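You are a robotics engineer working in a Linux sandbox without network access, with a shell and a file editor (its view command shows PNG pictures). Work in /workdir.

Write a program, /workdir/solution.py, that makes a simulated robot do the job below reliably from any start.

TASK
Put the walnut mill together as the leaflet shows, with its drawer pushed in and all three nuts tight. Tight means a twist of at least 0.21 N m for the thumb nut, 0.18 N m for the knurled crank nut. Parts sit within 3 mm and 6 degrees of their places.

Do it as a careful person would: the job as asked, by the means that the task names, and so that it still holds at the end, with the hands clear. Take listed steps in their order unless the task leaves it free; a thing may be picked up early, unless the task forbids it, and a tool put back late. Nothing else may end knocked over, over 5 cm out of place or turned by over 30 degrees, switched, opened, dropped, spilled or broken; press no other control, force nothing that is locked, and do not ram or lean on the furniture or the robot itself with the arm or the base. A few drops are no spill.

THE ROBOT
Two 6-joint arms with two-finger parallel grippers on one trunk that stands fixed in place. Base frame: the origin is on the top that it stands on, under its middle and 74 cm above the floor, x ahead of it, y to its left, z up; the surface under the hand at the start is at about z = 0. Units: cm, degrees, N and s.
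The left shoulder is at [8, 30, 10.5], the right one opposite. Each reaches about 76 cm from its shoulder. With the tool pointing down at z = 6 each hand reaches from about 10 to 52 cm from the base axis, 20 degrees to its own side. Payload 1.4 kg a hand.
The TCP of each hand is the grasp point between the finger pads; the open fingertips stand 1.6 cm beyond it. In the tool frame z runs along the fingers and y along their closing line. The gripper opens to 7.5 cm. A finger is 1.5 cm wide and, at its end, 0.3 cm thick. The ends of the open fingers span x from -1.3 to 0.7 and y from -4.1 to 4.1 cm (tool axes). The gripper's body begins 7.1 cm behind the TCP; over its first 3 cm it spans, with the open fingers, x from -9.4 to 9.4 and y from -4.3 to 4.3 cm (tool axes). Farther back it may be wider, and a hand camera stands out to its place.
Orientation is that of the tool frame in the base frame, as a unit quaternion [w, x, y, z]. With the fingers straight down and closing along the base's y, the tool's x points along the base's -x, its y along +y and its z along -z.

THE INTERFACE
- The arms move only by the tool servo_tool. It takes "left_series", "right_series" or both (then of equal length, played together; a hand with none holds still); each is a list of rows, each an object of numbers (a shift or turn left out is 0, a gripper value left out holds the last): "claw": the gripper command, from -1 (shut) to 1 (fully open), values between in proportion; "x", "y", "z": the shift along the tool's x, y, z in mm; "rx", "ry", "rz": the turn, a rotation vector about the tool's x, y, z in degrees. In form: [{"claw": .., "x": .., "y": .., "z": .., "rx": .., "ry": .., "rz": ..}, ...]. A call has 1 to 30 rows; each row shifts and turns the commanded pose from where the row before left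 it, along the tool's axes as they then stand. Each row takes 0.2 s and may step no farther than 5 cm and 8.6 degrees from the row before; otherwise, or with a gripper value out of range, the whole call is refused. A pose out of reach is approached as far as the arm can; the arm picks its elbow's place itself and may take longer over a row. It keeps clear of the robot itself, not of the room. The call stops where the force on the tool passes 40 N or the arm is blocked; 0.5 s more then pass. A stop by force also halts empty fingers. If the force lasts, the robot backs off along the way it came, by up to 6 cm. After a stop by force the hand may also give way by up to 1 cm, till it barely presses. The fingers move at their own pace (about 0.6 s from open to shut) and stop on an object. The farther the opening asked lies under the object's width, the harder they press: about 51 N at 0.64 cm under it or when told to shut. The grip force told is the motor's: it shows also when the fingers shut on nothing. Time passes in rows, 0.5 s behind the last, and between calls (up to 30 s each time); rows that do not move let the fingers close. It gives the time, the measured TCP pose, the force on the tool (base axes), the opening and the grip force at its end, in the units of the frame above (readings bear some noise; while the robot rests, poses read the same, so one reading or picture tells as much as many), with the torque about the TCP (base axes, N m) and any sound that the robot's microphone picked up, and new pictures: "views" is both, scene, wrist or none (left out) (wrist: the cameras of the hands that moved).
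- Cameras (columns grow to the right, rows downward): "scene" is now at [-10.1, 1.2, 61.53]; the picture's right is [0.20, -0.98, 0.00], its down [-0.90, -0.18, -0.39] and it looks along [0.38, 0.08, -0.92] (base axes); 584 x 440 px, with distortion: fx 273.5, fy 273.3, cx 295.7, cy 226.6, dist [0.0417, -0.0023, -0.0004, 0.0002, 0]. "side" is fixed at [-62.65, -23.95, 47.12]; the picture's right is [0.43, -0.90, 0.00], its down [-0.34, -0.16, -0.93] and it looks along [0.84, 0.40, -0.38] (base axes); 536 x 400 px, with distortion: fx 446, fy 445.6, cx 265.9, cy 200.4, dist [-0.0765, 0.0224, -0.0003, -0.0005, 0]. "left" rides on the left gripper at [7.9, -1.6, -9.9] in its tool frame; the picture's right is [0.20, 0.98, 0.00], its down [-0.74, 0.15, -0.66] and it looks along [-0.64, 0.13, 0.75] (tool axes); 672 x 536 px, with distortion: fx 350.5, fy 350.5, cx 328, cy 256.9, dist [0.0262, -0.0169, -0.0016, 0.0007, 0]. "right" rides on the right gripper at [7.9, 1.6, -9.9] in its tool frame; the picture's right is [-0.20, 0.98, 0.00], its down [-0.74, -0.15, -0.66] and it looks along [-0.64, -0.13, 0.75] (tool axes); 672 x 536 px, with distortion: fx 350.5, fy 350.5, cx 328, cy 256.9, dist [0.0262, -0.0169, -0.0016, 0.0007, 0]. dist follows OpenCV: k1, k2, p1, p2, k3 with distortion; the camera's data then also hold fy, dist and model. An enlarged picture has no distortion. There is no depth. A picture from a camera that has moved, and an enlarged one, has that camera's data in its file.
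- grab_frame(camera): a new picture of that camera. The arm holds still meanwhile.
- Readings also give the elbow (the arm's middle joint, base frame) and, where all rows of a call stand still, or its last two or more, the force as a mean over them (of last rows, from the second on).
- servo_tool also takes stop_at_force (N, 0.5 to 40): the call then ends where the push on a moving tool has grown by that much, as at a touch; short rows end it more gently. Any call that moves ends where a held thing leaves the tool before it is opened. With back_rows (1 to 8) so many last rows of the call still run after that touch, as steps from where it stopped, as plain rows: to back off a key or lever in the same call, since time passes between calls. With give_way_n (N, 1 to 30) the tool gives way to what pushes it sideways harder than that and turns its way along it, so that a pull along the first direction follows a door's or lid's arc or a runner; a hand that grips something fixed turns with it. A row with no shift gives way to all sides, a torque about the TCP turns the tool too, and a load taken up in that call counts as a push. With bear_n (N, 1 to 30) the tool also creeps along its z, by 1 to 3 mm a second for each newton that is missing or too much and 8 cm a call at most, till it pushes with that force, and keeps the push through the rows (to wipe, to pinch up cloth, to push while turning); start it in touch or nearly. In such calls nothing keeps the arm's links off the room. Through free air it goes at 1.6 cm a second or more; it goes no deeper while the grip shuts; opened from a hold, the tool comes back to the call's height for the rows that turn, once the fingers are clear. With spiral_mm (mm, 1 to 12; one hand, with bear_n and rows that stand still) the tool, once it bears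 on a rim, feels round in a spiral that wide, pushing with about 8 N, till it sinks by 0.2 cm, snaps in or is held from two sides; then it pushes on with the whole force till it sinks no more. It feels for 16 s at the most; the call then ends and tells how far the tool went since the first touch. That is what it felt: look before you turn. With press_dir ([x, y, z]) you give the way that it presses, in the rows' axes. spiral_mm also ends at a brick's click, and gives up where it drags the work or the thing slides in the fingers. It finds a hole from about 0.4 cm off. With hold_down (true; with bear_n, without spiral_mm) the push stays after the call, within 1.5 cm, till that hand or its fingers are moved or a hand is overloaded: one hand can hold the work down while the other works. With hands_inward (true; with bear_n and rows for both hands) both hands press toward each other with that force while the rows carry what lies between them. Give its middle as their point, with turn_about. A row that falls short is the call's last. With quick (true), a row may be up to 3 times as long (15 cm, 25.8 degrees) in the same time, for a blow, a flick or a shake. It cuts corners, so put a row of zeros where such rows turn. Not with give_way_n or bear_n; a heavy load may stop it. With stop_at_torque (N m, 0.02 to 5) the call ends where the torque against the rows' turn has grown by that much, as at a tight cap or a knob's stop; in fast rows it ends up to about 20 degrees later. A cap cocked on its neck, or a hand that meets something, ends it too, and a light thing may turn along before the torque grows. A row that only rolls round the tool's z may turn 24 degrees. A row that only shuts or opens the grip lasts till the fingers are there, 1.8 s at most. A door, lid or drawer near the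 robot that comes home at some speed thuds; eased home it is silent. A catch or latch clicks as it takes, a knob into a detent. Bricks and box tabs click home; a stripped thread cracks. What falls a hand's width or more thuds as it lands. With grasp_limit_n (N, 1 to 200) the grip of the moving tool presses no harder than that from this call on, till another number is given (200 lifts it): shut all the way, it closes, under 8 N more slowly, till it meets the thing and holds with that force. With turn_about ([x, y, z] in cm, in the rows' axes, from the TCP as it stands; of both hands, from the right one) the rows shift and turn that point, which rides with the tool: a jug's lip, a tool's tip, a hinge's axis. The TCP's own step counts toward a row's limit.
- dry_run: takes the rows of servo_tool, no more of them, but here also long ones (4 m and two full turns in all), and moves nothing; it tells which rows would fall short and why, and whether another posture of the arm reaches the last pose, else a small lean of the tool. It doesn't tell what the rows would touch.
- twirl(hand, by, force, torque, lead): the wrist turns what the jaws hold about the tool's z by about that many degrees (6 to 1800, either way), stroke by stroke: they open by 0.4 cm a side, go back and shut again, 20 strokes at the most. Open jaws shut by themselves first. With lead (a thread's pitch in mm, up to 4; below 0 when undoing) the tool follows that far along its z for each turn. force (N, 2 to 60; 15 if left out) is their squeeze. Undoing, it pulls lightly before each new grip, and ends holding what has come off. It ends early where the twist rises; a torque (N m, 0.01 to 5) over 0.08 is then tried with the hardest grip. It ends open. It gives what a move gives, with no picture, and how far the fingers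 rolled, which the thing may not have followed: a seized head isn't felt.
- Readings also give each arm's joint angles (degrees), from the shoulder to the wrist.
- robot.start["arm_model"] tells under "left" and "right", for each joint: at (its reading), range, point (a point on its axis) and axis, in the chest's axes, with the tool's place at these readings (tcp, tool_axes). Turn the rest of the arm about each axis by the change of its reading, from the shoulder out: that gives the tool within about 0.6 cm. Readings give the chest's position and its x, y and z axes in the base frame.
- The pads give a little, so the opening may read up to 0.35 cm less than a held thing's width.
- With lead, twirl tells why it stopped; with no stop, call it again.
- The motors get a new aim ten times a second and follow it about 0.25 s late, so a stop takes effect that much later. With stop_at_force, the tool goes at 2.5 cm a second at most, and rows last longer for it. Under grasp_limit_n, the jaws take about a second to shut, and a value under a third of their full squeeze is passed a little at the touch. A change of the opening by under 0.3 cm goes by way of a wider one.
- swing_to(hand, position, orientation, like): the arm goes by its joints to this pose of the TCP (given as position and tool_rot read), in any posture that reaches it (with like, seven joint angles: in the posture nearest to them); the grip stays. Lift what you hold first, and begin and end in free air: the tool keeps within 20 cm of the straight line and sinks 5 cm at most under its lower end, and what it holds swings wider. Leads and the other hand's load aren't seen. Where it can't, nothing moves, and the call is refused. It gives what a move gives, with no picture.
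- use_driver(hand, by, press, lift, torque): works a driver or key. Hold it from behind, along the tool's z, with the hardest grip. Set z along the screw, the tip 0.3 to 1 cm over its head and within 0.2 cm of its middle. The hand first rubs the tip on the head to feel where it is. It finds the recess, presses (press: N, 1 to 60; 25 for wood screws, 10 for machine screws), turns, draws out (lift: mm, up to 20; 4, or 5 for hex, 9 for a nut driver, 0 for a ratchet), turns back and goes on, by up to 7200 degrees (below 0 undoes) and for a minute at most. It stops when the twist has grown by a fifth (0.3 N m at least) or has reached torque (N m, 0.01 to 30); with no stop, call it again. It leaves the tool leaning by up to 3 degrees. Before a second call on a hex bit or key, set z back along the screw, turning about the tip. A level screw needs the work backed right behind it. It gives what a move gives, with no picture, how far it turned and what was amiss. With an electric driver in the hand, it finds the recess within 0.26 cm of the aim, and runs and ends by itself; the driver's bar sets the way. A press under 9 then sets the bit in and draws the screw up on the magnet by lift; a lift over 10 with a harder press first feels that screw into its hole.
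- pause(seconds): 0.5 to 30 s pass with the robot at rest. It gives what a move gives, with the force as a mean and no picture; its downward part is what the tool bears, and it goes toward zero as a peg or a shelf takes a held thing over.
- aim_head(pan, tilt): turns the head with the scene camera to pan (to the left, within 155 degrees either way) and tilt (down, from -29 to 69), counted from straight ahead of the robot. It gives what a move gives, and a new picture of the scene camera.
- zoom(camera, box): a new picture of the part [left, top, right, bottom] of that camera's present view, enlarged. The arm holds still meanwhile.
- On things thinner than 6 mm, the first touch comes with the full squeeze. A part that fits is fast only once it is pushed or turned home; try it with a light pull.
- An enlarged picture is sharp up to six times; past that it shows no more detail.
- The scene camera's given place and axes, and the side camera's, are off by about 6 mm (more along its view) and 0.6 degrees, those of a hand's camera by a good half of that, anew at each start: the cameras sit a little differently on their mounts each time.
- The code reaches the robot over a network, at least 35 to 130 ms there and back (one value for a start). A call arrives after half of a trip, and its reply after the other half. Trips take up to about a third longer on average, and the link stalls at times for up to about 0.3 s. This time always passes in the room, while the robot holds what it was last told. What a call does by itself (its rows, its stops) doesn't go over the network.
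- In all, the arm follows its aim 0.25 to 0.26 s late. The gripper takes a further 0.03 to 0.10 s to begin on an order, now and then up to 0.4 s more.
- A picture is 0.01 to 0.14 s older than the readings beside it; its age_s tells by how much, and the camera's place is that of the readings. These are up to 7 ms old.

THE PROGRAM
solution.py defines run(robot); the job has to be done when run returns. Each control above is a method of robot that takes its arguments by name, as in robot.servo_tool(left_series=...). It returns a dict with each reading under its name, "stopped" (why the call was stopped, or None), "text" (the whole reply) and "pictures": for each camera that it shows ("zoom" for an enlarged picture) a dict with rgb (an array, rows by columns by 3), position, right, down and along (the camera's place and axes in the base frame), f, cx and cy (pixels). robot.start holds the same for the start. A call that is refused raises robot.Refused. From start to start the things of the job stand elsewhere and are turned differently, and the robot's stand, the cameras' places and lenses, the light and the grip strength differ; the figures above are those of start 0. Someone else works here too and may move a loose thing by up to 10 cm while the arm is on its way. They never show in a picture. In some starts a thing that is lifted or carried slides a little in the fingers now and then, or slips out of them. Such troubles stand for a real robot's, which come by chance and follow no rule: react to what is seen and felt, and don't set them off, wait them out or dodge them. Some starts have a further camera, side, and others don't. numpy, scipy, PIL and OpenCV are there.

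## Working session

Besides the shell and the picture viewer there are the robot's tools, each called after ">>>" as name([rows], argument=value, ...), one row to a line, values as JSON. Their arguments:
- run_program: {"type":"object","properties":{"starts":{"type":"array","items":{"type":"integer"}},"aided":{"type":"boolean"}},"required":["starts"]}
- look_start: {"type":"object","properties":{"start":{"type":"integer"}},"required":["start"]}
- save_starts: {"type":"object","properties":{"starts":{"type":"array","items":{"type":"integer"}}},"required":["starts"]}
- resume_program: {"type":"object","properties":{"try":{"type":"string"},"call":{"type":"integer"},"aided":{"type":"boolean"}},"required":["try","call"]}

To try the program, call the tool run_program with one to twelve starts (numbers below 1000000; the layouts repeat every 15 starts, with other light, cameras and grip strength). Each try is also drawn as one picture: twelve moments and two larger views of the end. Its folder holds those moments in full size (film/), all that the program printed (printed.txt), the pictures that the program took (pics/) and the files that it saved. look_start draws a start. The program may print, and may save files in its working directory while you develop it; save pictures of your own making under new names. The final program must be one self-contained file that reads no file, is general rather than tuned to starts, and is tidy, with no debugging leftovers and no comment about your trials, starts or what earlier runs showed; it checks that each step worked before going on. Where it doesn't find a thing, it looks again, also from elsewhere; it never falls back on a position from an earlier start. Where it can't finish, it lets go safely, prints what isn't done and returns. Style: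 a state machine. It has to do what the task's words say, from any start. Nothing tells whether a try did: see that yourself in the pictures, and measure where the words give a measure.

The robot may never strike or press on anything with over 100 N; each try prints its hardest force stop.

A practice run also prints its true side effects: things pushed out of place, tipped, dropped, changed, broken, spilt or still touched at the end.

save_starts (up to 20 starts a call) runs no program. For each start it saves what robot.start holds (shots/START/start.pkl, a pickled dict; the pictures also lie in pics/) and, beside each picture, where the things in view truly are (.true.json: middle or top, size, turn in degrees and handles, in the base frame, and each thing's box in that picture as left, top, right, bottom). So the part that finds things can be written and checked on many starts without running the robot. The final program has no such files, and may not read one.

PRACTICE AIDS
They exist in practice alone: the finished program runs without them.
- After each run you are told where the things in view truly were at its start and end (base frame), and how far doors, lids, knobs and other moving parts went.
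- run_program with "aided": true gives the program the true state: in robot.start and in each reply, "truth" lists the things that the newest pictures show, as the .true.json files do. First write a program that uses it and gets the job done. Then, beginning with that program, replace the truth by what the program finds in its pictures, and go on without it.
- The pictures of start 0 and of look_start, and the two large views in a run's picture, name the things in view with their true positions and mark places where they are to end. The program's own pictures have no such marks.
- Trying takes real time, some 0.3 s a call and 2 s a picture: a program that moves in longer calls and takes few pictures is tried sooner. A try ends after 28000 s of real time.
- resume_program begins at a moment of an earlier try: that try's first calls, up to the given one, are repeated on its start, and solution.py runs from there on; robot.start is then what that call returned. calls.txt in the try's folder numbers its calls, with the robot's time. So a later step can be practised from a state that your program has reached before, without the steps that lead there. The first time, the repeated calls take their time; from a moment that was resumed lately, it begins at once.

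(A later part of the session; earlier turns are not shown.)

```bash
cd /workdir; cat src/s50_plan.py
```

```text
# ----------------------------------------------------------------------------
# Planning: clearances, ways through the air, and which hand holds a part how.
# ----------------------------------------------------------------------------

GRID_LOW, GRID_CELLS = vec(-30, -85, 0), (131, 171, 50)
STAND_OFF, PUSH_GAP, KNOB_OPENING = 6.0, 0.7, 4.6
SPARE_OPENINGS = (2.6, 1.5, 0.9)
RELAY_COST = 5.0


def cheapest(plans):
    return min((plan for plan in plans if plan and np.isfinite(plan.cost)), key=lambda plan: plan.cost, default=None)


def strain(side, q):
    """How poor postures are; infinite where the arm folds onto itself."""
    cost = 2 * np.maximum(1 - joint_room(side, q) / 20, 0) ** 2 + (q[..., 4] / 70) ** 4 + 0.3 * (q[..., 5] / 100) ** 2
    folded = np.linalg.norm(links(side, q)[4][..., :2, 3] - ROOT[side][:2], axis=-1) < 7
    return np.where(folded, np.inf, cost + np.maximum(-q[..., 1] / 25 - 1, 0) ** 2)


def way_out(tools):
    """The direction in which open fingers leave what they held: between backward and upward."""
    y, z = tools[..., :3, 1], tools[..., :3, 2]
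    way = 0.9 * (UP - y * y[..., 2:]) - z
    return way / np.linalg.norm(way, axis=-1, keepdims=True)


def coming_and_going(tools, opening):
    return [(moved(tools, back * way_out(tools)), opening, 0.2 * back) for back in (0, 1.5, 3.5, STAND_OFF)]


def off_segment(points, a, b):
    a, ray = a[..., None, :], (b - a)[..., None, :]
    share = np.clip(((points - a) * ray).sum(-1, keepdims=True) / (ray ** 2).sum(-1, keepdims=True), 0, 1)
    return np.linalg.norm(points - a - share * ray, axis=-1)


def arm_bulk(side, q, width):
    """Spheres around a whole arm, with a margin."""
    fingers = apply(forward(side, q), [(-2.5, 0, -4.5), (-0.7, 0, -0.3)])
    return Balls(np.vstack([ball_centres(side, q), fingers]),
                 np.r_[ARM_BALLS[side][:, 3] + 1.5, 3.8 + width / 2, 1.6 + width / 2])


class Room:
    """All that an arm must keep clear of."""

    def __init__(self, arms, parts):
        self.arms, self.parts = arms, parts
        self.rest = {side: vec(0, -35, 100, 55, 0, 0) for side in SIDES}
        self.failures = {side: np.zeros((0, 6)) for side in SIDES}
        self.set_clutter(np.zeros(GRID_CELLS[:2]))

    def shun(self, arm):
        """Notes that something went wrong in an arm's present posture, so that later plans differ."""
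        self.failures[arm.side] = np.vstack([self.failures[arm.side], arm.posture])

    def set_clutter(self, heights):
        grid = np.moveaxis(np.indices(GRID_CELLS, np.float32), 0, -1) + GRID_LOW.astype(np.float32)
        solid = grid[..., 2] < heights[..., None]
        for ball in POLE_BALLS:
            near = tuple(slice(max(int(c) - 7, 0), int(c) + 8) for c in ball[:3] - GRID_LOW)
            solid[near] |= np.linalg.norm(grid[near] - ball[:3], axis=-1) < ball[3]
        self.heights, self.clutter = heights, ndimage.distance_transform_edt(~solid).astype(np.float32) - 0.3

    def distance(self, points, ignore=()):
        """From the clutter and the parts that no hand holds."""
        near = ndimage.map_coordinates(self.clutter, (points - GRID_LOW).T, order=1, mode="nearest")
        for part in self.parts:
            if part.found and part not in ignore and not isinstance(part.parent, Hand):
                close = np.flatnonzero(cdist(points, [part.middle])[:, 0] < part.shape.radius + 7)
                near[close] = np.minimum(near[close], part.distance(points[close]))
        return near

    def other_arm(self, arm, resting):
        other = self.arms[SIDES[1 - SIDES.index(arm.side)]]
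        return arm_bulk(other.side, self.rest[other.side] if resting else other.posture, other.width)

    def clearance(self, arm, q, opening, ignore=(), load=None, other=None):
        """For many postures, the room left to the fingertips, the rest of the fingers, the arm, and the load."""
        frames = links(arm.side, q)
        tools = frames[-1]
        spread = np.multiply.outer(np.broadcast_to(opening, len(q)) / 2, FINGER_BALLS[:, 4])
        fingers = apply(tools, FINGER_BALLS[:, :3]) + spread[..., None] * tools[:, None, :3, 1]
        balls = ARM_BALLS[arm.side][5:]
        load = np.zeros((0, 3)) if load is None else load
        points = np.concatenate([fingers, ball_centres(arm.side, q)[:, 5:], apply(tools, load)], 1)
        radii = np.r_[FINGER_BALLS[:, 3], balls[:, 3] + 0.5, np.zeros(len(load))]
        group = np.r_[FINGER_BALLS[:, 2] < 0, np.full(len(balls), 2), np.full(len(load), 3)]
        flat = points.reshape(-1, 3)
        other = other or self.other_arm(arm, resting=True)
        near = np.minimum(self.distance(flat, ignore), other.distance(flat)).reshape(len(q), -1)
        shoulder, elbow = frames[1][:, :3, 3], frames[2][:, :3, 3]
        own = np.minimum(off_segment(points, shoulder * (1, 1, 0), shoulder) - 6.5, off_segment(points, shoulder, elbow) - 4.5)
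        own[:, len(FINGER_BALLS) + np.flatnonzero(balls[:, 4] < 4)] = np.inf
        near = np.minimum(np.minimum(near, own), points[..., 2]) - radii
        return np.stack([near[:, group == k].min(1, initial=9.0) for k in range(4)], 1)

    def cost(self, arm, stages, cost=0.0, ignore=(), other=None, slack=0.0):
        """How poor each of many sequences is; a stage is (tool poses, openings, room wanted). Slack narrows the margins."""
        count = len(stages[0][0])
        cost = cost + np.zeros(count)
        postures, worst = np.zeros((len(stages), count, 6)), np.zeros((2, count))
        alive = np.flatnonzero(np.isfinite(cost))
        for q, (tools, _, _) in zip(postures, stages):
            q[alive] = solve(arm.side, tools[alive])
            alive = alive[joint_room(arm.side, q[alive]) > 5 - 10 * slack]
        for q in postures:
            shunned = 2.5 * np.exp(-(cdist(q[alive], self.failures[arm.side]) / 35) ** 2).sum(1)
            worst[0, alive] = np.maximum(worst[0, alive], strain(arm.side, q[alive]) + shunned)
        for q, (_, opening, wanted) in zip(postures, stages):
            alive = alive[np.isfinite(worst[:, alive]).all(0)]
            for some in np.array_split(alive, 1 + len(alive) // 200) if len(alive) else ():
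                room = self.clearance(arm, q[some], np.broadcast_to(opening, count)[some], ignore, other=other) - wanted
                lack = np.maximum(-room.min(1), 0)
                crowding = np.exp(-np.maximum(room[:, :3], 0) / (0.3, 0.5, 1.2)) @ (1.0, 2.0, 2.5) + 6 * lack
                crowding[lack > slack + 0.8 * np.max(wanted)] = np.inf
                worst[1, some] = np.maximum(worst[1, some], crowding)
        total = np.full(count, np.inf)
        total[alive] = (cost + worst.sum(0))[alive]
        return total

    def viewpoint(self, arm, point, radius, rise=(10, 35), unlike=None, screens=()):
        """A pose from which the hand's camera sees a ball around a point, at an angle to another line of sight."""
        count = 2500
        azimuth, distance = RANDOM.uniform(0, 360, count), RANDOM.uniform(22, 60, count)
        sight = shift(*point) @ rot_z(azimuth) @ rot_x(90 + RANDOM.uniform(*rise, count))
        sight = moved(sight, -distance[:, None] * sight[:, :3, 2])
        aside = rot_z(RANDOM.uniform(-100, 100, count)) @ rot_y(RANDOM.uniform(-22, 22, count)) @ rot_x(-20)
        tools = sight @ aside @ inverse(arm.camera.local)
        cost = 0.03 * distance + 0.01 * np.linalg.norm(solve(arm.side, tools) - arm.posture, axis=1)
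        if unlike is not None:
            cost += 6 * (sight[:, :2, 2] @ unit(unlike[:2])) ** 4
        other = self.other_arm(arm, resting=False)
        cost = self.cost(arm, [(tools, FULL_OPENING, 5.0)], cost, other=other)
        best = [k for k in np.argsort(cost)[:80] if np.isfinite(cost[k])]
        targets = point + RANDOM.normal(size=(40, 3)) * radius / 2.5
        for k in best:
            hidden = other.blocks(targets, sight[k, :3, 3])
            for body in screens:
                back = inverse(body.world)
                hidden |= body.shape.blocks(apply(back, targets), apply(back, sight[k, :3, 3]))
            cost[k] += 10 * hidden.mean()
        return tools[min(best, key=cost.__getitem__)] if best else None

    def route(self, arm, goal):
        """Postures from where the arm is to a goal posture, as clear as can be had; None if there are none."""
        load = apply(arm.held.local, arm.held.shape.skin) if arm.held else None
        other, start = self.other_arm(arm, resting=False), arm.posture
        weights = vec(0.6, 0.6, 0.5, 0.3, 0.25, 0.12)

        def room_at(q):
            return self.clearance(arm, q, arm.width, load=load, other=other).min(1)

        def leg_cost(a, b):
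            length = norm((b - a) * weights)
            room = room_at(np.linspace(a, b, 3 + int(length / 1.2)))
            return length * (1 + 25 * np.mean(np.maximum(1 - room / 3.5, 0) ** 2)) + 1e-6 if room.min() > least else np.inf

        least = min(0.8, room_at(np.array([start, goal])).min() - 0.15)
        for count in (40, 120, 300):
            via = start + (goal - start) * np.clip(RANDOM.uniform(-0.3, 1.3, (count, 1)), 0, 1)
            via[:, 1:4] += (vec(-15, 85, 60) - via[:, 1:4]) * RANDOM.uniform(0, 1, (count, 1))
            via += RANDOM.normal(size=via.shape) * math.sqrt(count)
            via = np.clip(via, JOINT_LOW[arm.side] + 7, JOINT_HIGH[arm.side] - 7)
            via = via[(room_at(via) > 1.5) & (strain(arm.side, via) < 3)]
            nodes = np.vstack([start, goal, via])
            costs = cdist(nodes * weights, nodes * weights) + 1e-6
            known = np.zeros(costs.shape, bool)
            for _ in range(4 * count):
                lengths, next_node = dijkstra(np.where(known, costs, 2.0 * costs) + 2, indices=1, return_predecessors=True)
                if not np.isfinite(lengths[0]):
                    break
                path = [0]
                while path[-1] != 1:
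                    path.append(next_node[path[-1]])
                new = [(a, b) for a, b in zip(path, path[1:]) if not known[a, b]]
                if not new:
                    return nodes[path]
                for a, b in new:
                    costs[a, b] = costs[b, a] = leg_cost(nodes[a], nodes[b])
                    known[a, b] = known[b, a] = True
        return None


class Holds:
    """For each grasp, the best way for one arm to have it on a part that is at one of some places.

    The part must be free to make the given moves from there, and the open hand to come and go at the first of them.
    """

    def __init__(self, room, arm, grasps, places, moves, ignore, wanted=True, slack=0.0):
        tools, widths = grasps[:2]
        at = (places[:, None] @ tools).reshape(-1, 4, 4)
        width = np.tile(widths, len(places))
        allowed = np.where(np.tile(np.broadcast_to(wanted, len(tools)), len(places)), 0.0, np.inf)
        carried = room.cost(arm, [(move @ at, width, 0.0) for move in moves[1:]], allowed, ignore, slack=slack)
        costs = []
        for k, spare in enumerate(SPARE_OPENINGS):
            opening = np.minimum(width + spare, FULL_OPENING)
            costs.append(room.cost(arm, coming_and_going(moves[0] @ at, opening), 0.5 * carried + 0.5 * k ** 2, ignore, slack=slack))
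        costs = np.reshape(costs, (-1, len(tools)))
        best = costs.argmin(0)
        self.cost, self.place = costs.min(0), places[best % len(places)]
        self.tool = self.place @ tools
        self.width = widths
        self.opening = np.minimum(widths + np.take(SPARE_OPENINGS, best // len(places)), FULL_OPENING)


class Carry:
    """One arm takes a part and brings it to its seat, or to a spot on the table where it can be taken better."""

    def __init__(self, arm, part, pick, drop, grasp, cost, moves, final):
        self.arm, self.part, self.cost, self.moves, self.final = arm, part, cost, moves, final
        self.grip = inverse(part.world) @ pick.tool[grasp]
        self.width, self.opening = pick.width[grasp], pick.opening[grasp]
        self.goal, self.release = drop.tool[grasp] @ inverse(self.grip), drop.opening[grasp]
        self.tools, self.planned = np.array([pick.tool[grasp], drop.tool[grasp]]), True

    def renew(self, room, goals):
        """Chooses among goals for the part as it now sits in the hand. Tells whether one can be reached."""
        self.grip = inverse(self.part.local)
        places = self.part.kind.alike(goals)
        for slack in (0.0, 0.4):
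            drop = Holds(room, self.arm, (self.grip[None], vec(self.width)), places, self.moves, (), slack=slack)
            if np.isfinite(drop.cost[0]):
                self.goal, self.release = drop.place[0], drop.opening[0]
                return True
        return False

    def tool_for(self, place):
        """Where the tool must be for the held part to be at a place; a round part's turn is left as planned."""
        spin = yaw_of(self.grip @ self.part.local) if self.part.kind.round else 0.0
        return place @ rot_z(spin) @ inverse(self.part.local)


LIFT = [shift(z=z) for z in (0.0, 2.0, 5.0)]


def free_spots(room, part, keep_clear=()):
    """Poses of a part on the open table between the arms, the roomiest first."""
    xy = np.array([(x, y, 0.5) for x in range(14, 50, 2) for y in range(-30, 31, 2)], float)
    space = room.distance(xy, [part])
    for other in room.parts:
        if other.found and other is not part:
            space = np.minimum(space, cdist(xy[:, :2], apply(other.world, other.shape.skin)[:, :2]).min(1))
    if len(keep_clear):
        space = np.minimum(space, cdist(xy[:, :2], keep_clear[:, :2]).min(1) - 3)
    reach = np.max([np.linalg.norm(xy[:, :2] - ROOT[side][:2], axis=1) for side in SIDES], 0)
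    merit = np.minimum(space - part.shape.radius, 6) - 0.2 * np.maximum(reach - 42, 0) - 0.02 * abs(xy[:, 0] - 26)
    merit[space < 0.6 * part.shape.radius + 1.5] = -np.inf
    spots = []
    while len(spots) < 6 and np.isfinite(merit.max()):
        spots.append(xy[merit.argmax()])
        merit[np.linalg.norm(xy - spots[-1], axis=1) < 9] = -np.inf
    return spots


def lying_poses(room, part, spot, rests):
    """The ways in which a part fits on a spot."""
    poses = []
    for rest in rests:
        period = 360 // len(part.kind.turns) if abs(rest[2, 2]) > 0.99 else 360
        for yaw in range(0, period, 30):
            place = rot_z(yaw) @ rest
            place = moved(place, (spot - apply(place, part.shape.middle)) * (1, 1, 0))
            if room.distance(apply(place, part.shape.skin), [part]).min() > 1.5:
                poses.append(place)
    return poses


def plan_carry(room, part, seats=(), moves=LIFT, lift=LIFT, keep_clear=()):
    """The first carry of the best plan that brings a part to one of some seats, or just away if there are none."""
    kind, arms = part.kind, list(room.arms.values())
    poorness = kind.grasps[2]

    def holds_at(places, free_to, wanted=(True, True)):
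        return [Holds(room, arm, kind.grasps, kind.alike(places), free_to, [part], some) for arm, some in zip(arms, wanted)]

    def consider(drops, onward, final):
        total = to_take + [holds.cost for holds in drops] + onward
        k, grasp = np.unravel_index(total.argmin(), total.shape)
        if np.isfinite(total[k, grasp]):
            plans.append(Carry(arms[k], part, picks[k], drops[k], grasp, total[k, grasp], moves if final else LIFT, final))

    picks, plans = holds_at([part.world], lift), []
    to_take = np.array([holds.cost for holds in picks]) + poorness
    if not np.isfinite(to_take.min()):
        return None
    to_seat, floor, seats = np.full(to_take.shape, np.inf), to_take.min(), list(seats)
    if seats:
        drops = holds_at(seats, moves)
        to_seat = np.array([holds.cost for holds in drops])
        consider(drops, to_seat + poorness, True)
        to_seat = 2 * to_seat + poorness
        floor += RELAY_COST + (to_seat + poorness).min()
        if not np.isfinite(floor):
            return None
    usual = angle_between(part.world[2, :3], kind.rests[0][2, :3]) < 30 or len(kind.rests) == 1
    wanted = (to_take < to_take.min() + 2) | (to_seat < to_seat.min() + 3) | (not usual)
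    stops = []
    for spot in free_spots(room, part, keep_clear):
        if plans and min(plan.cost for plan in plans) < floor + 3:
            break
        stops += [holds_at([place], LIFT[::2], wanted)
                  for place in lying_poses(room, part, spot, kind.rests[:1] if usual else kind.rests)]
        ease = np.array([[holds.cost for holds in stop] for stop in stops]).reshape(-1, *to_take.shape)
        in_hand, onward = to_seat, np.zeros(len(stops))
        for _ in range(3 if seats else 0):
            onward = RELAY_COST + (ease + poorness + in_hand).min((1, 2))
            in_hand = np.minimum(to_seat, (ease + onward[:, None, None]).min(0, initial=np.inf))
        for stop, rest_cost in zip(stops, onward):
            consider(stop, rest_cost, False)
    return cheapest(plans)


ATTITUDES = np.array([tool_pose((0, 0, 0), azimuth, lean) @ rot_z(roll)
                      for azimuth in range(0, 360, 15) for lean in range(0, 91, 10) for roll in range(-90, 91, 30)
                      if lean or not roll])
LEVEL_ATTITUDES = ATTITUDES[abs(ATTITUDES[:, 2, 1]) < 0.01]


class Push:
    """How shut fingertips best push a part, at a point and along a way, so that it makes some moves."""

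    def __init__(self, room, part, point, way, moves):
        self.part, self.moves, self.cost = part, moves, np.inf
        tools = ATTITUDES[ATTITUDES[:, :3, 2] @ way > -0.2] @ shift(0.12, 0, -1.4)
        fingers = apply(tools, FINGER_BALLS[:, :3])
        ahead = (fingers @ way - np.clip(np.linalg.norm(np.cross(fingers, way), axis=2) - 1, 0, 9)).max(1)
        tools = moved(tools, -np.outer(ahead + PUSH_GAP, way))
        paths = np.array([moved(rot_z(yaw_of(move) / 2) @ tools, apply(move, point)) for move in moves])
        for arm in room.arms.values():
            costs = room.cost(arm, coming_and_going(paths[0], 0.0), 2 * ahead)
            for k, stages in ((len(moves) // 2, 1), (-1, 4)):
                with part.imagined(moves[k] @ part.world):
                    costs = room.cost(arm, coming_and_going(paths[k], 0.0)[:stages], 0.6 * costs)
            if costs.min() < self.cost:
                self.cost, self.arm, self.tools = costs.min(), arm, paths[:, costs.argmin()]


def awkwardness(place):
    """How poorly the arms can work together over a place."""
    near, far = sorted(norm((place - root)[:2]) for root in ROOT.values())
    return max(27 - near, near - 46, 0) + 0.5 * max(far - 56, 0)


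def shoves(part):
    """The ways to push a part over the table: the point, the direction, and the moves that it then makes."""
    level = part.world[:3, abs(part.world[2, :3]).argmin()]
    for side in range(0, 360, 90):
        frame = flat_pose(*part.middle[:2], bearing(level) + side)
        length, width, _ = apply(inverse(frame), part.corners).max(0)
        way = -frame[:3, 0]
        for distance in (4, 8):
            yield apply(frame, (length, 0, 0.7)), way, [shift(*d * way) for d in np.linspace(0, distance, 9)]
        for sign, angle in product((-1, 1), (30, 50, 70)) if width > 4 else ():
            pivot = apply(frame, (0, -sign * 0.25 * (length ** 2 + width ** 2) / width, 0))
            yield (apply(frame, (length, sign * (width - 1.8), 0.7)), way,
                   [turned_about(rot_z(a), pivot) for a in np.linspace(0, sign * angle, 9)])


class Strokes:
    """The widest sweep in which one arm can turn a nut on an upright thread: from the first azimuth down to the last."""

    PAD_HEIGHT, STEP = 1.2, 7.5

    def __init__(self, room, arm, nut, seat, other=None):
        self.arm, self.opening = arm, nut.kind.pinches[0][1] + 1.6
        self.cost, self.counterhold = np.inf, None
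        azimuths = bearing(seat - ROOT[arm.side]) + self.STEP * np.arange(-13, 14)
        leans = np.arange(18, 61, 6)
        tools = np.array([self.tool(seat, azimuth, lean) for lean in leans for azimuth in azimuths])
        stages = [(moved(tools, UP * rise), self.opening, (-0.15, 0, 0, 0)) for rise in (0, 0.8)]
        costs = room.cost(arm, stages, ignore=[nut], other=other).reshape(len(leans), -1)
        entries = room.cost(arm, coming_and_going(tools, self.opening)[1:], ignore=[nut], other=other).reshape(costs.shape)
        for lean, cost, entry in zip(leans, costs, entries):
            for low, high in zip(*np.triu_indices(len(azimuths), 4)):
                some = slice(low, high + 1)
                total = cost[some].max() + 0.3 * entry[some].min() + 60 / min(high - low, 17) + (lean / 45) ** 4
                if total < self.cost:
                    self.cost, self.lean, self.first, self.last = total, lean, azimuths[high], azimuths[low]
                    self.entry = azimuths[some][entry[some].argmin()]
                    self.tools = np.array([self.tool(seat, self.first), self.tool(seat, self.last)])

    def tool(self, nut_place, azimuth, lean=None):
        return tool_pose(nut_place + UP * self.PAD_HEIGHT, azimuth, lean or self.lean) @ shift(*-PAD)

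    def arc(self, nut_place, start, end, step=7.8):
        return [self.tool(nut_place, a) for a in np.linspace(start, end, 2 + int(abs(end - start) / step))[1:]]

    @property
    def azimuth(self):
        middle = (self.first + self.last) / 2
        return middle + wrap(bearing(self.arm.hand.world[:3, 1]) - 90 - middle)


def plan_counterhold(room, crank, nut, seat):
    """The best strokes for one hand on the crank's nut while the other holds the crank's knob."""
    tools = moved(LEVEL_ATTITUDES @ shift(*-PAD), apply(crank.world, CRANK_KNOB))
    plans = []
    for holder, turner in (room.arms.values(), reversed(room.arms.values())):
        costs = room.cost(holder, coming_and_going(tools, KNOB_OPENING), 0.5 * abs(tools[:, :3, 1] @ crank.world[:3, 0]))
        away = tools[:, :3, 2] @ (unit(seat - ROOT[turner.side]) + crank.world[:3, 0] - 2 * UP)
        for k in {(costs + weight * away).argmin() for weight in (0.5, 1.5, 4.0)}:
            if np.isfinite(costs[k]):
                strokes = Strokes(room, turner, nut, seat, arm_bulk(holder.side, solve(holder.side, tools[k]), 2.5))
                strokes.cost, strokes.counterhold = strokes.cost + costs[k], tools[k]
                plans.append(strokes)
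    return cheapest(plans)
```

```bash
cd /workdir; cat src/s70_skills.py
```

```text
# ----------------------------------------------------------------------------
# Skills: looking, travelling, taking, lowering and letting go.
# ----------------------------------------------------------------------------

SEEN, CLEARLY_SEEN = 0.42, 0.7
SLIPS = ((0.02, 0.2), (0.25, 3.0), (0.6, 9.0))
PITCH, QUICK_TURN, RUB_RADIUS = 0.12, 12.0, 0.42


class Setback(Exception):
    """A step did not go as it should."""


def demand(condition, complaint):
    if not condition:
        raise Setback(complaint)


class Worker:
    def __init__(self, robot):
        self.robot = robot
        self.table = Frame()
        self.arms = {side: Arm(robot, side, self.table) for side in SIDES}
        self.head = Frame(self.table, camera_pose(robot.start["pictures"]["scene"]))
        self.scene = Camera(robot, "scene", self.head, np.eye(4)).loosen((0.4, 0.4, 0.7), 0.45)
        self.parts = [Part(KINDS[name], self.table) for name in (*KINDS, "thumb nut")]
        self.mill = self.part("base")
        self.room = Room(self.arms, self.parts)
        self.watcher = None

    def part(self, name):
        return next(part for part in self.parts if part.kind.name == name)

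    def partner(self, arm):
        return next(other for other in self.arms.values() if other is not arm)

    @property
    def occluders(self):
        own = [body for arm in self.arms.values() for body in (*arm.fingers.values(), arm.bulk)]
        pole = Body(Balls(POLE_BALLS[:, :3], POLE_BALLS[:, 3] - 0.4), self.table)
        return [part for part in self.parts if part.found] + own + [pole]

    def turn_head(self, pan, tilt):
        shot = self.robot.aim_head(pan=pan, tilt=tilt)["pictures"]["scene"]
        self.head.local = camera_pose(shot)
        self.scene.loosen(0.03, 0.1)

    def calibrate(self, arm):
        """Finds the hand camera's true place from how it sees the fingers."""
        for opening in (FULL_OPENING, 4.0):
            arm.open(opening)
            picture = arm.camera.close_up(apply(arm.hand.world, (0, 0, -1)), 5.0)
            fit = Fit([(picture, finger) for finger in arm.fingers.values()]).search()
            fit.accept() if fit.support() > SEEN else fit.undo()

    def doubt(self, part, along, about):
        """Allows for a part having moved, in the ways that it can."""
        if isinstance(part.parent, Hand):
            part.loosen(along, about, part.parent.world @ shift(*PAD))
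        elif part.parent is self.table and part.corners[:, 2].min() < 0.1 and tilt_of(part.world) < 3:
            part.loosen_flat(along, about)
        else:
            part.loosen(along, about, shift(*part.middle if part.parent is self.table else part.place))

    def pin(self, pictures, part):
        """Fits one part and what hangs on it, allowing for ever wider slips. Tells whether it is there."""
        pairs = [(picture, body) for picture in pictures for body in self.parts if body.hangs_on(part)]
        fits = []
        for slip in SLIPS:
            self.doubt(part, *slip)
            fits.append(Fit(pairs, self.occluders).search().undo())
        best = max(fits, key=lambda fit: agreement(fit.sights) - 0.025 * fits.index(fit))
        if best.support() < SEEN:
            part.belief.covariance = fits[0].prior
            return False
        best.accept()
        return True

    def match(self, pictures, needed, also=()):
        """Fits all that shows to pictures. Tells whether the needed parts are there; they and some others may have moved."""
        movable = list(dict.fromkeys([*needed, *also]))
        for part in dict.fromkeys([self.mill, *movable]):
            self.doubt(part, *SLIPS[0])
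        fingers = [finger for arm in self.arms.values() if arm.camera is pictures[-1].camera for finger in arm.fingers.values()]
        bodies = [part for part in self.parts if part.found and norm(part.middle - needed[-1].middle) < 35] + fingers
        fit = Fit([(picture, body) for picture in pictures for body in bodies], self.occluders).search()
        unsure = [part for part in movable if fit.support(part) < CLEARLY_SEEN - 0.1 * (part is self.mill)]
        fit.sights = [s for s in fit.sights if s.matched.mean() > SEEN and not any(map(s.body.hangs_on, unsure))]
        fit.refine((1.5,)).accept()
        if not all(self.pin(pictures, part) or part not in needed for part in unsure):
            return False
        for part in needed:
            if part.kind.marks and find_turn(pictures, part, self.occluders):
                self.pin(pictures, part)
        return True

    def see(self, arm, *needed, also=(), point=None, radius=None, wide=True):
        """Looks at the last of some parts from the head and the hands. Tells whether all are about where they should be."""
        point = needed[-1].middle if point is None else point
        radius = radius or needed[-1].shape.radius + 1.5
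        pictures = [self.scene.close_up(point, radius + 2), arm.camera.close_up(point, radius)]
        if wide and pictures[-1].focal > 1.5 * arm.camera.view.focal:
            pictures.append(arm.camera.whole())
        if self.watcher not in (None, arm):
            pictures.insert(1, self.watcher.camera.close_up(point, max(radius + 1, 7.0)))
        return self.match(pictures, needed, also)

    def watch(self, helper, point, radius, unlike=None):
        """Brings a hand's camera to bear on a point of the mill, at an angle to another line of sight."""
        goal = self.room.viewpoint(helper, point, radius, unlike=unlike)
        if goal is not None and self.room.route(helper, solve(helper.side, goal)) is not None:
            self.travel(helper, goal, FULL_OPENING)
            if self.match([helper.camera.close_up(self.mill.middle, 16)], [self.mill]):
                self.watcher = helper

    def travel(self, arm, goal, opening=None):
        """Goes through the air to a pose."""
        if arm is self.watcher:
            self.watcher = None
        arm.aim = arm.hand.reading
        route = self.room.route(arm, solve(arm.side, goal))
        demand(route is not None, f"the {arm.side} arm finds no clear way")
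        poses = []
        for a, b in zip(route, route[1:]):
            count = math.ceil(max(abs(b - a).max() / 5, gap(forward(arm.side, a), forward(arm.side, b))[0] / 2.6)) + 1
            share = np.arange(1, count + 1) / count
            poses += list(forward(arm.side, a + np.outer(share - 0.08 * np.sin(2 * math.pi * share), b - a)))
        demand(arm.move(*poses, step=4.5, openings=[None] * (len(poses) // 2) + [opening]),
               f"the {arm.side} arm was stopped on its way")

    def park(self, arm):
        if abs(arm.posture - self.room.rest[arm.side]).max() > 8:
            self.travel(arm, forward(arm.side, self.room.rest[arm.side]))

    def settle(self, arm, goal, point=PAD, within=0.04):
        """Corrects the small errors that the joints' friction leaves at a point of the tool."""
        for _ in range(5):
            if norm((apply(goal, point) - apply(arm.hand.world, point)) * (1, 1, 0.5)) < within:
                return
            arm.move(blend(arm.hand.world, goal, 0.8))

    def reach(self, arm, part, grip, opening):
        """Brings the fingers to a pose on a part."""

        def before(back):
            return moved(part.world @ grip, back * way_out(part.world @ grip))

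        self.travel(arm, before(STAND_OFF), opening)
        for back, radius in ((1.8, 6.0), (0.0, 4.0)):
            first = part.world
            demand(self.see(arm, part, radius=max(radius, part.shape.radius + 1), wide=back > 0),
                   f"the {part.kind.name} is not where it was")
            if part.kind.round:
                grip = rot_z(yaw_of(inverse(part.world) @ first)) @ grip
            demand(gap(before(0), arm.hand.world)[1] < 15, f"the {part.kind.name} has been turned")
            demand(arm.move(before(back + 0.4 * STAND_OFF * (back > 0)), before(back)),
                   f"the fingers met something beside the {part.kind.name}")
        self.settle(arm, before(0), within=0.08)

    def grasp(self, arm, part, width):
        arm.shut()
        demand(-0.45 < arm.width - width < 0.35, f"the fingers missed the {part.kind.name}")
        arm.held = part.put(arm.hand)
        self.doubt(part, 0.12, 1.5)

    def let_go(self, arm, opening, parent=None):
        """Opens the fingers and draws them away."""
        if arm.held:
            arm.held.put(parent or self.table)
            arm.held = None
        arm.relax(opening)
        tool = arm.hand.world
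        arm.aim = arm.hand.reading
        arm.move(moved(tool, way_out(tool)), moved(tool, STAND_OFF * way_out(tool)))

    def rub(self, arm, tool, way, wiggle):
        """Moves the held part round in a widening spiral across its way, turning it to and fro."""
        pivot, axes = apply(tool, arm.held.local[:3, 3]), aligning(UP, way)
        arm.press(*[moved(turned_about(rot_z(wiggle * math.sin(12 * share ** 2)), pivot) @ tool,
                          axes @ heading(1200 * share) * RUB_RADIUS * share)
                    for share in np.sqrt(np.arange(1, 27) / 26)], step=0.6)

    def turn_nut(self, strokes, nut, seat, twist):
        """Runs a nut down its thread stroke by stroke, and tightens it. Tells whether the twist was reached."""
        arm, snug, idle = strokes.arm, False, [0.08]
        height = float(np.clip(nut.place[2] - seat[2], 0, 1))
        while height > -2.5 * PITCH:
            place = seat + UP * max(height, 0)
            back = [arm.hand.reading_for(tool) for tool in strokes.arc(place, strokes.azimuth, strokes.first, QUICK_TURN)]
            demand(arm.send(back + 2 * back[-1:], [None] * len(back) + [None, 0.0], quick=True,
                            grasp_limit_n=200 if snug else 30), "the fingers met something at a nut")
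            demand(abs(arm.width - nut.kind.pinches[0][1]) < 0.5, f"the fingers missed the {nut.kind.name}")
            if snug and self.tighten(strokes, place, np.median(idle), twist):
                return True
            ahead = strokes.arc(place - 0.2 * UP, strokes.first, strokes.last, QUICK_TURN)
            if not snug and arm.send([arm.hand.reading_for(tool) for tool in ahead], quick=True, stop_at_torque=0.2):
                idle.append(arm.twist)
            else:
                snug = not snug
            height -= PITCH * max(strokes.first - strokes.azimuth, 30) / 360
            arm.send([arm.hand.reading] * 2, [None, strokes.opening], quick=True)
        return False

    def tighten(self, strokes, place, idle, twist):
        """Turns on in small steps for as long as the nut resists. Tells whether the twist was reached."""
        felt = []
        for azimuth in np.arange(strokes.first - 4, strokes.last, -4):
            strokes.arm.press(strokes.tool(place, azimuth + 2), strokes.tool(place, azimuth))
            felt.append(strokes.arm.twist - idle)
            if len(felt) > 2 and np.mean(felt[-3:]) > twist:
                return True
            if len(felt) > 6 and np.mean(felt[-3:]) < 0.08:
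                break
        return False
```

```bash
cd /workdir; cat src/s80_job.py
```

```text
# ----------------------------------------------------------------------------
# The job, as a state machine. Each state returns the next one.
# ----------------------------------------------------------------------------

SETBACKS_PER_STEP, MOVES_PER_STEP, MISSES_PER_FIT = 8, 24, 9
TWIST_MARGIN = 1.7


class Job(Worker):
    """done counts the finished steps; fitted is the present step's part, once it is on the mill."""

    def __init__(self, robot):
        super().__init__(robot)
        self.done = self.setbacks = self.moves = 0
        self.plan = self.fitted = self.looked_from = None
        self.goal = Frame(self.table)

    @property
    def step(self):
        return STEPS[self.done]

    @property
    def seat(self):
        return self.part(self.step.holder).world @ self.step.seat

    @property
    def way(self):
        return self.mill.world[:3, :3] @ self.step.way

    @property
    def loose_parts(self):
        return [part for part in self.parts if part.found and part.parent is self.table and part.kind.pinches]

    def enter(self, state):
        try:
            return state()
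        except (Setback, self.robot.Refused) as trouble:
            print(f"{state.__name__}: {trouble}")
            self.setbacks += 1
            for arm in self.arms.values():
                self.room.shun(arm)
            if self.setbacks > SETBACKS_PER_STEP + 3:
                return self.report
            return self.recover

    def work(self, state):
        while state:
            state = self.enter(state)

    def prepare(self):
        for arm in self.arms.values():
            self.calibrate(arm)
        self.turn_head(0, 60)
        return self.survey

    # Deciding what to do.

    def choose(self):
        if self.done == len(STEPS) or self.moves == MOVES_PER_STEP:
            return self.withdraw
        if self.fitted and not self.step.twist and (self.fitted.place - self.seat[:3, 3]) @ self.way < self.step.within:
            return self.advance
        self.moves += 1
        demand(self.candidates, f"no {self.step.name} is to be seen")
        self.plan = self.plan_step() or self.plan_clearing() or self.plan_shove()
        demand(self.plan, f"the hands find no way to fit the {self.step.name}")
        return {Carry: self.fetch, Push: self.push, Strokes: self.screw}[type(self.plan)]

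    @property
    def candidates(self):
        return [self.fitted] if self.fitted else [part for part in self.loose_parts if part.kind.name == self.step.name]

    def plan_step(self):
        """The best plan for what the present step needs next."""
        room, step, fitted, seat = self.room, self.step, self.fitted, self.seat[:3, 3]
        if not fitted:
            return cheapest(plan_carry(room, part, self.seats_for(part), step.moves(self.mill.world), self.lift_of(part))
                            for part in self.candidates)
        if not step.twist:
            moves = [shift(*share * (seat - fitted.place)) for share in np.linspace(0, 1, 7)]
            pushes = (Push(room, fitted, apply(fitted.world, DRAWER_KNOB), -self.way, moves[:count]) for count in (7, 5, 3))
            return next((push for push in pushes if np.isfinite(push.cost)), None)
        if step.holder == "base":
            return cheapest(Strokes(room, arm, fitted, seat) for arm in self.arms.values())
        return plan_counterhold(room, self.part("crank"), fitted, seat)

    def lift_of(self, part):
        """The moves that bring a part clear of where it lies."""
        on_mill = part.middle[2] > 8
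        return [shift(z=z) for z in np.linspace(0, max(self.step.hover, 5), 4)] if on_mill else LIFT

    def seats_for(self, part):
        """The part's seat; of the crank's four, those in which a hand can best hold it later."""
        if self.step.name != "crank":
            yield self.seat
            return
        plans = {}
        for angle in (0, 90, 180, 270):
            with part.imagined(self.seat @ rot_z(angle)):
                plans[angle] = plan_counterhold(self.room, part, self.part("crank nut"), apply(self.seat, UP * 0.8))
        best = cheapest(plans.values())
        yield from (self.seat @ rot_z(angle) for angle, plan in plans.items() if plan and plan.cost < best.cost + 2.5)

    def plan_clearing(self):
        """A carry that takes away the nearest loose part that is in the way."""
        points = np.array([self.candidates[0].middle, self.seat[:3, 3] + self.way * self.step.hover])
        others = sorted(set(self.loose_parts) - set(self.candidates), key=lambda other: other.distance(points).min())
        plan = None
        for other in others:
            other.found = False
            plan = self.plan_step()
            if plan:
                break
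        for hidden in others:
            hidden.found = True
        if not plan:
            return None
        hands = apply(plan.tools, [PAD, (8, 0, -10)]).reshape(-1, 3)
        return plan_carry(self.room, other, keep_clear=np.vstack([points, hands]))

    def plan_shove(self):
        """A push of the mill or the part over the table after which the step can be done, or a carry that clears its way."""
        options = []
        for part in [self.mill] + [part for part in self.candidates if part.middle[2] < 4 and not self.fitted]:
            loose = [other for other in self.loose_parts if other is not part]
            passing = loose + [other for other in self.parts if other.hangs_on(part)]
            for point, way, moves in shoves(part):
                swept = apply(np.array(moves) @ part.world, part.shape.skin).reshape(-1, 3)
                room = self.room.distance(swept, passing).reshape(len(moves), -1).min(1)
                if room[1:].min() < min(2.5, 0.6 * room[0]):
                    continue
                with part.imagined(moves[-1] @ part.world):
                    then, awkward = self.plan_step(), awkwardness(self.mill.place)
                push = then and cheapest([Push(self.room, part, point, way, moves)])
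                if push:
                    blocking = [other for other in loose if other.distance(swept).min() < 1.5]
                    first = plan_carry(self.room, blocking[0], keep_clear=swept) if blocking else push
                    if first:
                        first.cost = then.cost + push.cost + awkward + RELAY_COST * len(blocking)
                        options.append(first)
        return cheapest(options)

    # Carrying a part.

    def fetch(self):
        carry = self.plan
        arm, part = carry.arm, carry.part
        lift = self.lift_of(part)
        self.goal.put(self.part(self.step.holder) if carry.final else self.table, carry.goal)
        self.park(self.partner(arm))
        self.reach(arm, part, carry.grip, carry.opening)
        self.grasp(arm, part, carry.width)
        arm.move(lift[-1] @ arm.hand.world)
        demand(arm.width > carry.width - 0.5 and self.see(arm, part, wide=False), f"the {part.kind.name} is not in the hand")
        self.aim_at([self.goal.world])
        return self.insert if carry.final else self.set_down

    def aim_at(self, goals):
        demand(self.plan.renew(self.room, goals), f"the {self.plan.part.kind.name} sits badly in the hand")
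        self.goal.put(self.goal.parent, self.plan.goal)

    def set_down(self):
        carry = self.plan
        arm, part = carry.arm, carry.part
        self.travel(arm, carry.tool_for(LIFT[-1] @ self.goal.world))
        for height in (1.5, 0.2):
            demand(self.see(arm, part, wide=height > 1), f"the {part.kind.name} is not in the hand")
            arm.move(carry.tool_for(moved(self.goal.world, UP * height)))
        arm.press(carry.tool_for(moved(self.goal.world, UP * -0.3)))
        self.let_go(arm, carry.release)
        self.doubt(part.put(self.table, self.goal.world), 0.3, 3)
        demand(self.see(arm, part, wide=False), f"the {part.kind.name} did not stay where it was put")
        return self.choose if carry.planned else self.recover

    def insert(self):
        carry, step = self.plan, self.step
        arm, part = carry.arm, carry.part
        self.travel(arm, carry.tool_for(step.approach(self.mill.world) @ self.goal.world))
        self.watch(self.partner(arm), (part.middle + apply(self.goal.world, part.shape.middle)) / 2, step.mouth,
                   unlike=part.middle - arm.camera.place)
        self.look_at_fit(wide=True)
        self.aim_at([self.goal.world])
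        self.lower()
        self.let_go(arm, carry.release, self.mill)
        self.doubt(part, 0.15, 1.5)
        if not (self.see(arm, part) and step.holds(part.within(self.goal), 1.5 * step.short + 0.3)):
            part.put(self.table)
            raise Setback(f"the {step.name} does not sit right")
        self.fitted = part
        return self.choose

    @property
    def way_left(self):
        return (self.plan.part.place - self.goal.place) @ self.way

    def before_seat(self, distance, guide):
        """The pose on the way to the seat, on the axis of the guiding part."""
        place = self.step.offset(self.mill.world, distance) @ self.goal.world
        if guide is not self.mill:
            axis = guide.world[:3, 2]
            place[:3, 3] = guide.place + axis * (place[2, 3] - guide.place[2]) / axis[2]
        return place

    def look_at_fit(self, wide):
        step = self.step
        guides = [self.part(gate.guide) for gate in step.gates]
        demand(self.see(self.plan.arm, self.mill, self.part(step.holder), self.plan.part, also=guides,
                        radius=step.mouth, wide=wide), f"the {step.name} or the mill is not where it was")
        self.looked_from = self.way_left

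    def lower(self):
        """Brings the held part along its way, through each gate and on to the end."""
        step, misses, blocked = self.step, 0, False
        while self.way_left > step.short + 0.2:
            left = self.way_left
            ahead = [gate for gate in step.gates if gate.start < left + 0.18]
            if blocked:
                misses += 1
                demand(misses < MISSES_PER_FIT, f"the {step.name} does not go on")
                gate = min(step.gates, key=lambda gate: abs(gate.start - left))
                blocked = not self.pass_gate(gate._replace(start=left), misses)
            elif ahead:
                blocked = not self.pass_gate(ahead[0], 0)
            if not blocked and len(ahead) < 2:
                end = self.plan.tool_for(self.before_seat(step.short, self.part(step.gates[-1].guide)))
                self.plan.arm.press(end, moved(end, -0.4 * UP - 0.3 * self.way))
                blocked = True

    def pass_gate(self, gate, misses):
        """Lines the held part up with a gate, taps it in, and rubs where it stands on the rim. Tells whether it is in."""
        arm, part, way = self.plan.arm, self.plan.part, self.way
        aside = np.cross(way, RANDOM.normal(size=3)) * 0.04 * min(misses, 3)
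        spin = rot_z(self.step.wiggle * (0, 0, 1, -1)[misses % 4])

        def mouth():
            return self.before_seat(gate.start, self.part(gate.guide))

        def tool_at(height):
            return self.plan.tool_for(moved(mouth() @ spin, aside + height * way))

        for _ in range(4):
            far = self.way_left - gate.start > 1.4
            arm.move(tool_at(0.9 if far else gate.lead), step=0.8)
            if gate.play < 0.3 and (misses % 2 or self.looked_from - gate.start > (3.0 if far else 0.6 + 5 * gate.play)):
                self.look_at_fit(wide=far)
            off = inverse(mouth()) @ part.world
            if not far and norm(np.cross(off[:3, 3], self.step.way)) < 0.2 + gate.play and tilt_of(off) < 2:
                break
        self.settle(arm, tool_at(gate.lead), part.local[:3, 3], within=max(0.6 * gate.play, 0.06))
        arm.press(tool_at(-0.55), step=0.15)
        if self.way_left > gate.start - 0.3:
            self.rub(arm, tool_at(self.way_left - gate.start - 0.35), way, self.step.wiggle)
            arm.press(tool_at(-0.8))
        return self.way_left < gate.start - 0.3

    # Pushing and screwing.

    def push(self):
        """Pushes the drawer home, or a thing over the table."""
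        plan = self.plan
        arm, part = plan.arm, plan.part
        planned = inverse(part.world)
        self.park(self.partner(arm))
        self.reach(arm, part, planned @ plan.tools[0], 0.0)
        tools, end = part.world @ planned @ plan.tools, part.world @ planned @ plan.moves[-1] @ inverse(planned)
        way = unit((tools[-1] - tools[-2])[:3, 3])
        arm.press(*tools, moved(tools[-1], (PUSH_GAP + 1.0) * way), step=0.35)
        arm.press(moved(arm.hand.world, -0.8 * way))
        self.let_go(arm, 0.0)
        arm.open(3.0)
        distance, angle = gap(part.world, end)
        part.put(part.parent, end)
        if part is self.fitted:
            part.loosen((0.1, 0.1 + 0.15 * distance, 0.05), (0.3, 0.3, 1.0))
        else:
            part.loosen_flat(0.5 + 0.1 * distance, 4 + 0.15 * angle)
        demand(self.see(arm, *dict.fromkeys([self.mill, part] if part is self.fitted else [part])),
               f"the {part.kind.name} did not go where it was pushed")
        return self.choose

    def screw(self):
        strokes, nut, step = self.plan, self.fitted, self.step
        arm, partner = strokes.arm, self.partner(strokes.arm)
        if strokes.counterhold is None:
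            self.park(partner)
        else:
            crank = self.part("crank")
            self.park(arm)
            self.reach(partner, crank, inverse(crank.world) @ strokes.counterhold, KNOB_OPENING)
            partner.shut(20)
        self.reach(arm, nut, inverse(nut.world) @ strokes.tool(nut.place, strokes.entry), strokes.opening)
        tight = self.turn_nut(strokes, nut, self.seat[:3, 3], TWIST_MARGIN * step.twist)
        arm.relax(strokes.opening)
        arm.move(*strokes.arc(self.seat[:3, 3] + 0.3 * UP, strokes.azimuth, strokes.entry))
        self.let_go(arm, strokes.opening)
        if strokes.counterhold is not None:
            self.let_go(partner, KNOB_OPENING)
        nut.put(self.mill, self.seat).loosen((0.05, 0.05, 0.3), 1.0)
        demand(self.see(arm, self.mill, nut), f"the {step.name} does not show")
        demand(tight and step.holds(inverse(self.seat) @ nut.world, 0.25), f"the {step.name} is not tight")
        return self.advance

    def advance(self):
        self.done += 1
        self.setbacks, self.moves, self.fitted = 0, 0, None
        return self.choose

    # Getting out of trouble, and ending.

    def recover(self):
        """Frees both hands, then has a new look at everything."""
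        for arm in sorted(self.arms.values(), key=lambda arm: arm.held is not None):
            if arm.held:
                return self.unload
            if self.room.clearance(arm, arm.posture[None], arm.width).min() < 2.5:
                self.let_go(arm, min(arm.width + 1.5, FULL_OPENING))
        return self.survey if self.setbacks <= SETBACKS_PER_STEP else self.withdraw

    def unload(self):
        """Takes the held part away from the mill and finds it a spot on the table."""
        carry, step = self.plan, self.step
        arm, part = carry.arm, carry.part
        arm.relax()
        if arm.width < min(carry.width - 0.5, 0.3) or not self.see(arm, part):
            part.found = False
            self.let_go(arm, min(arm.width + 2, FULL_OPENING))
            return self.recover
        if carry.final and norm(part.place - self.goal.place) < step.hover:
            out = moved(arm.hand.world, self.way * (step.hover - self.way_left))
            arm.move(out, moved(out, 2 * UP), step=0.4)
        carry.final, carry.planned, carry.moves = False, False, LIFT
        self.park(self.partner(arm))
        for rests in (part.kind.rests[:1], part.kind.rests):
            for spot in free_spots(self.room, part):
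                places = lying_poses(self.room, part, spot, rests)
                if places and carry.renew(self.room, places):
                    self.goal.put(self.table, carry.goal)
                    return self.set_down
        raise Setback(f"there is no spot for the {part.kind.name}")

    def withdraw(self):
        for arm in self.arms.values():
            self.park(arm)
        return self.report

    def report(self):
        if self.done < len(STEPS):
            print("Not done:", ", ".join(step.name for step in STEPS[self.done:]))
        else:
            print("The mill is put together.")


def run(robot):
    job = Job(robot)
    job.work(job.prepare)
```

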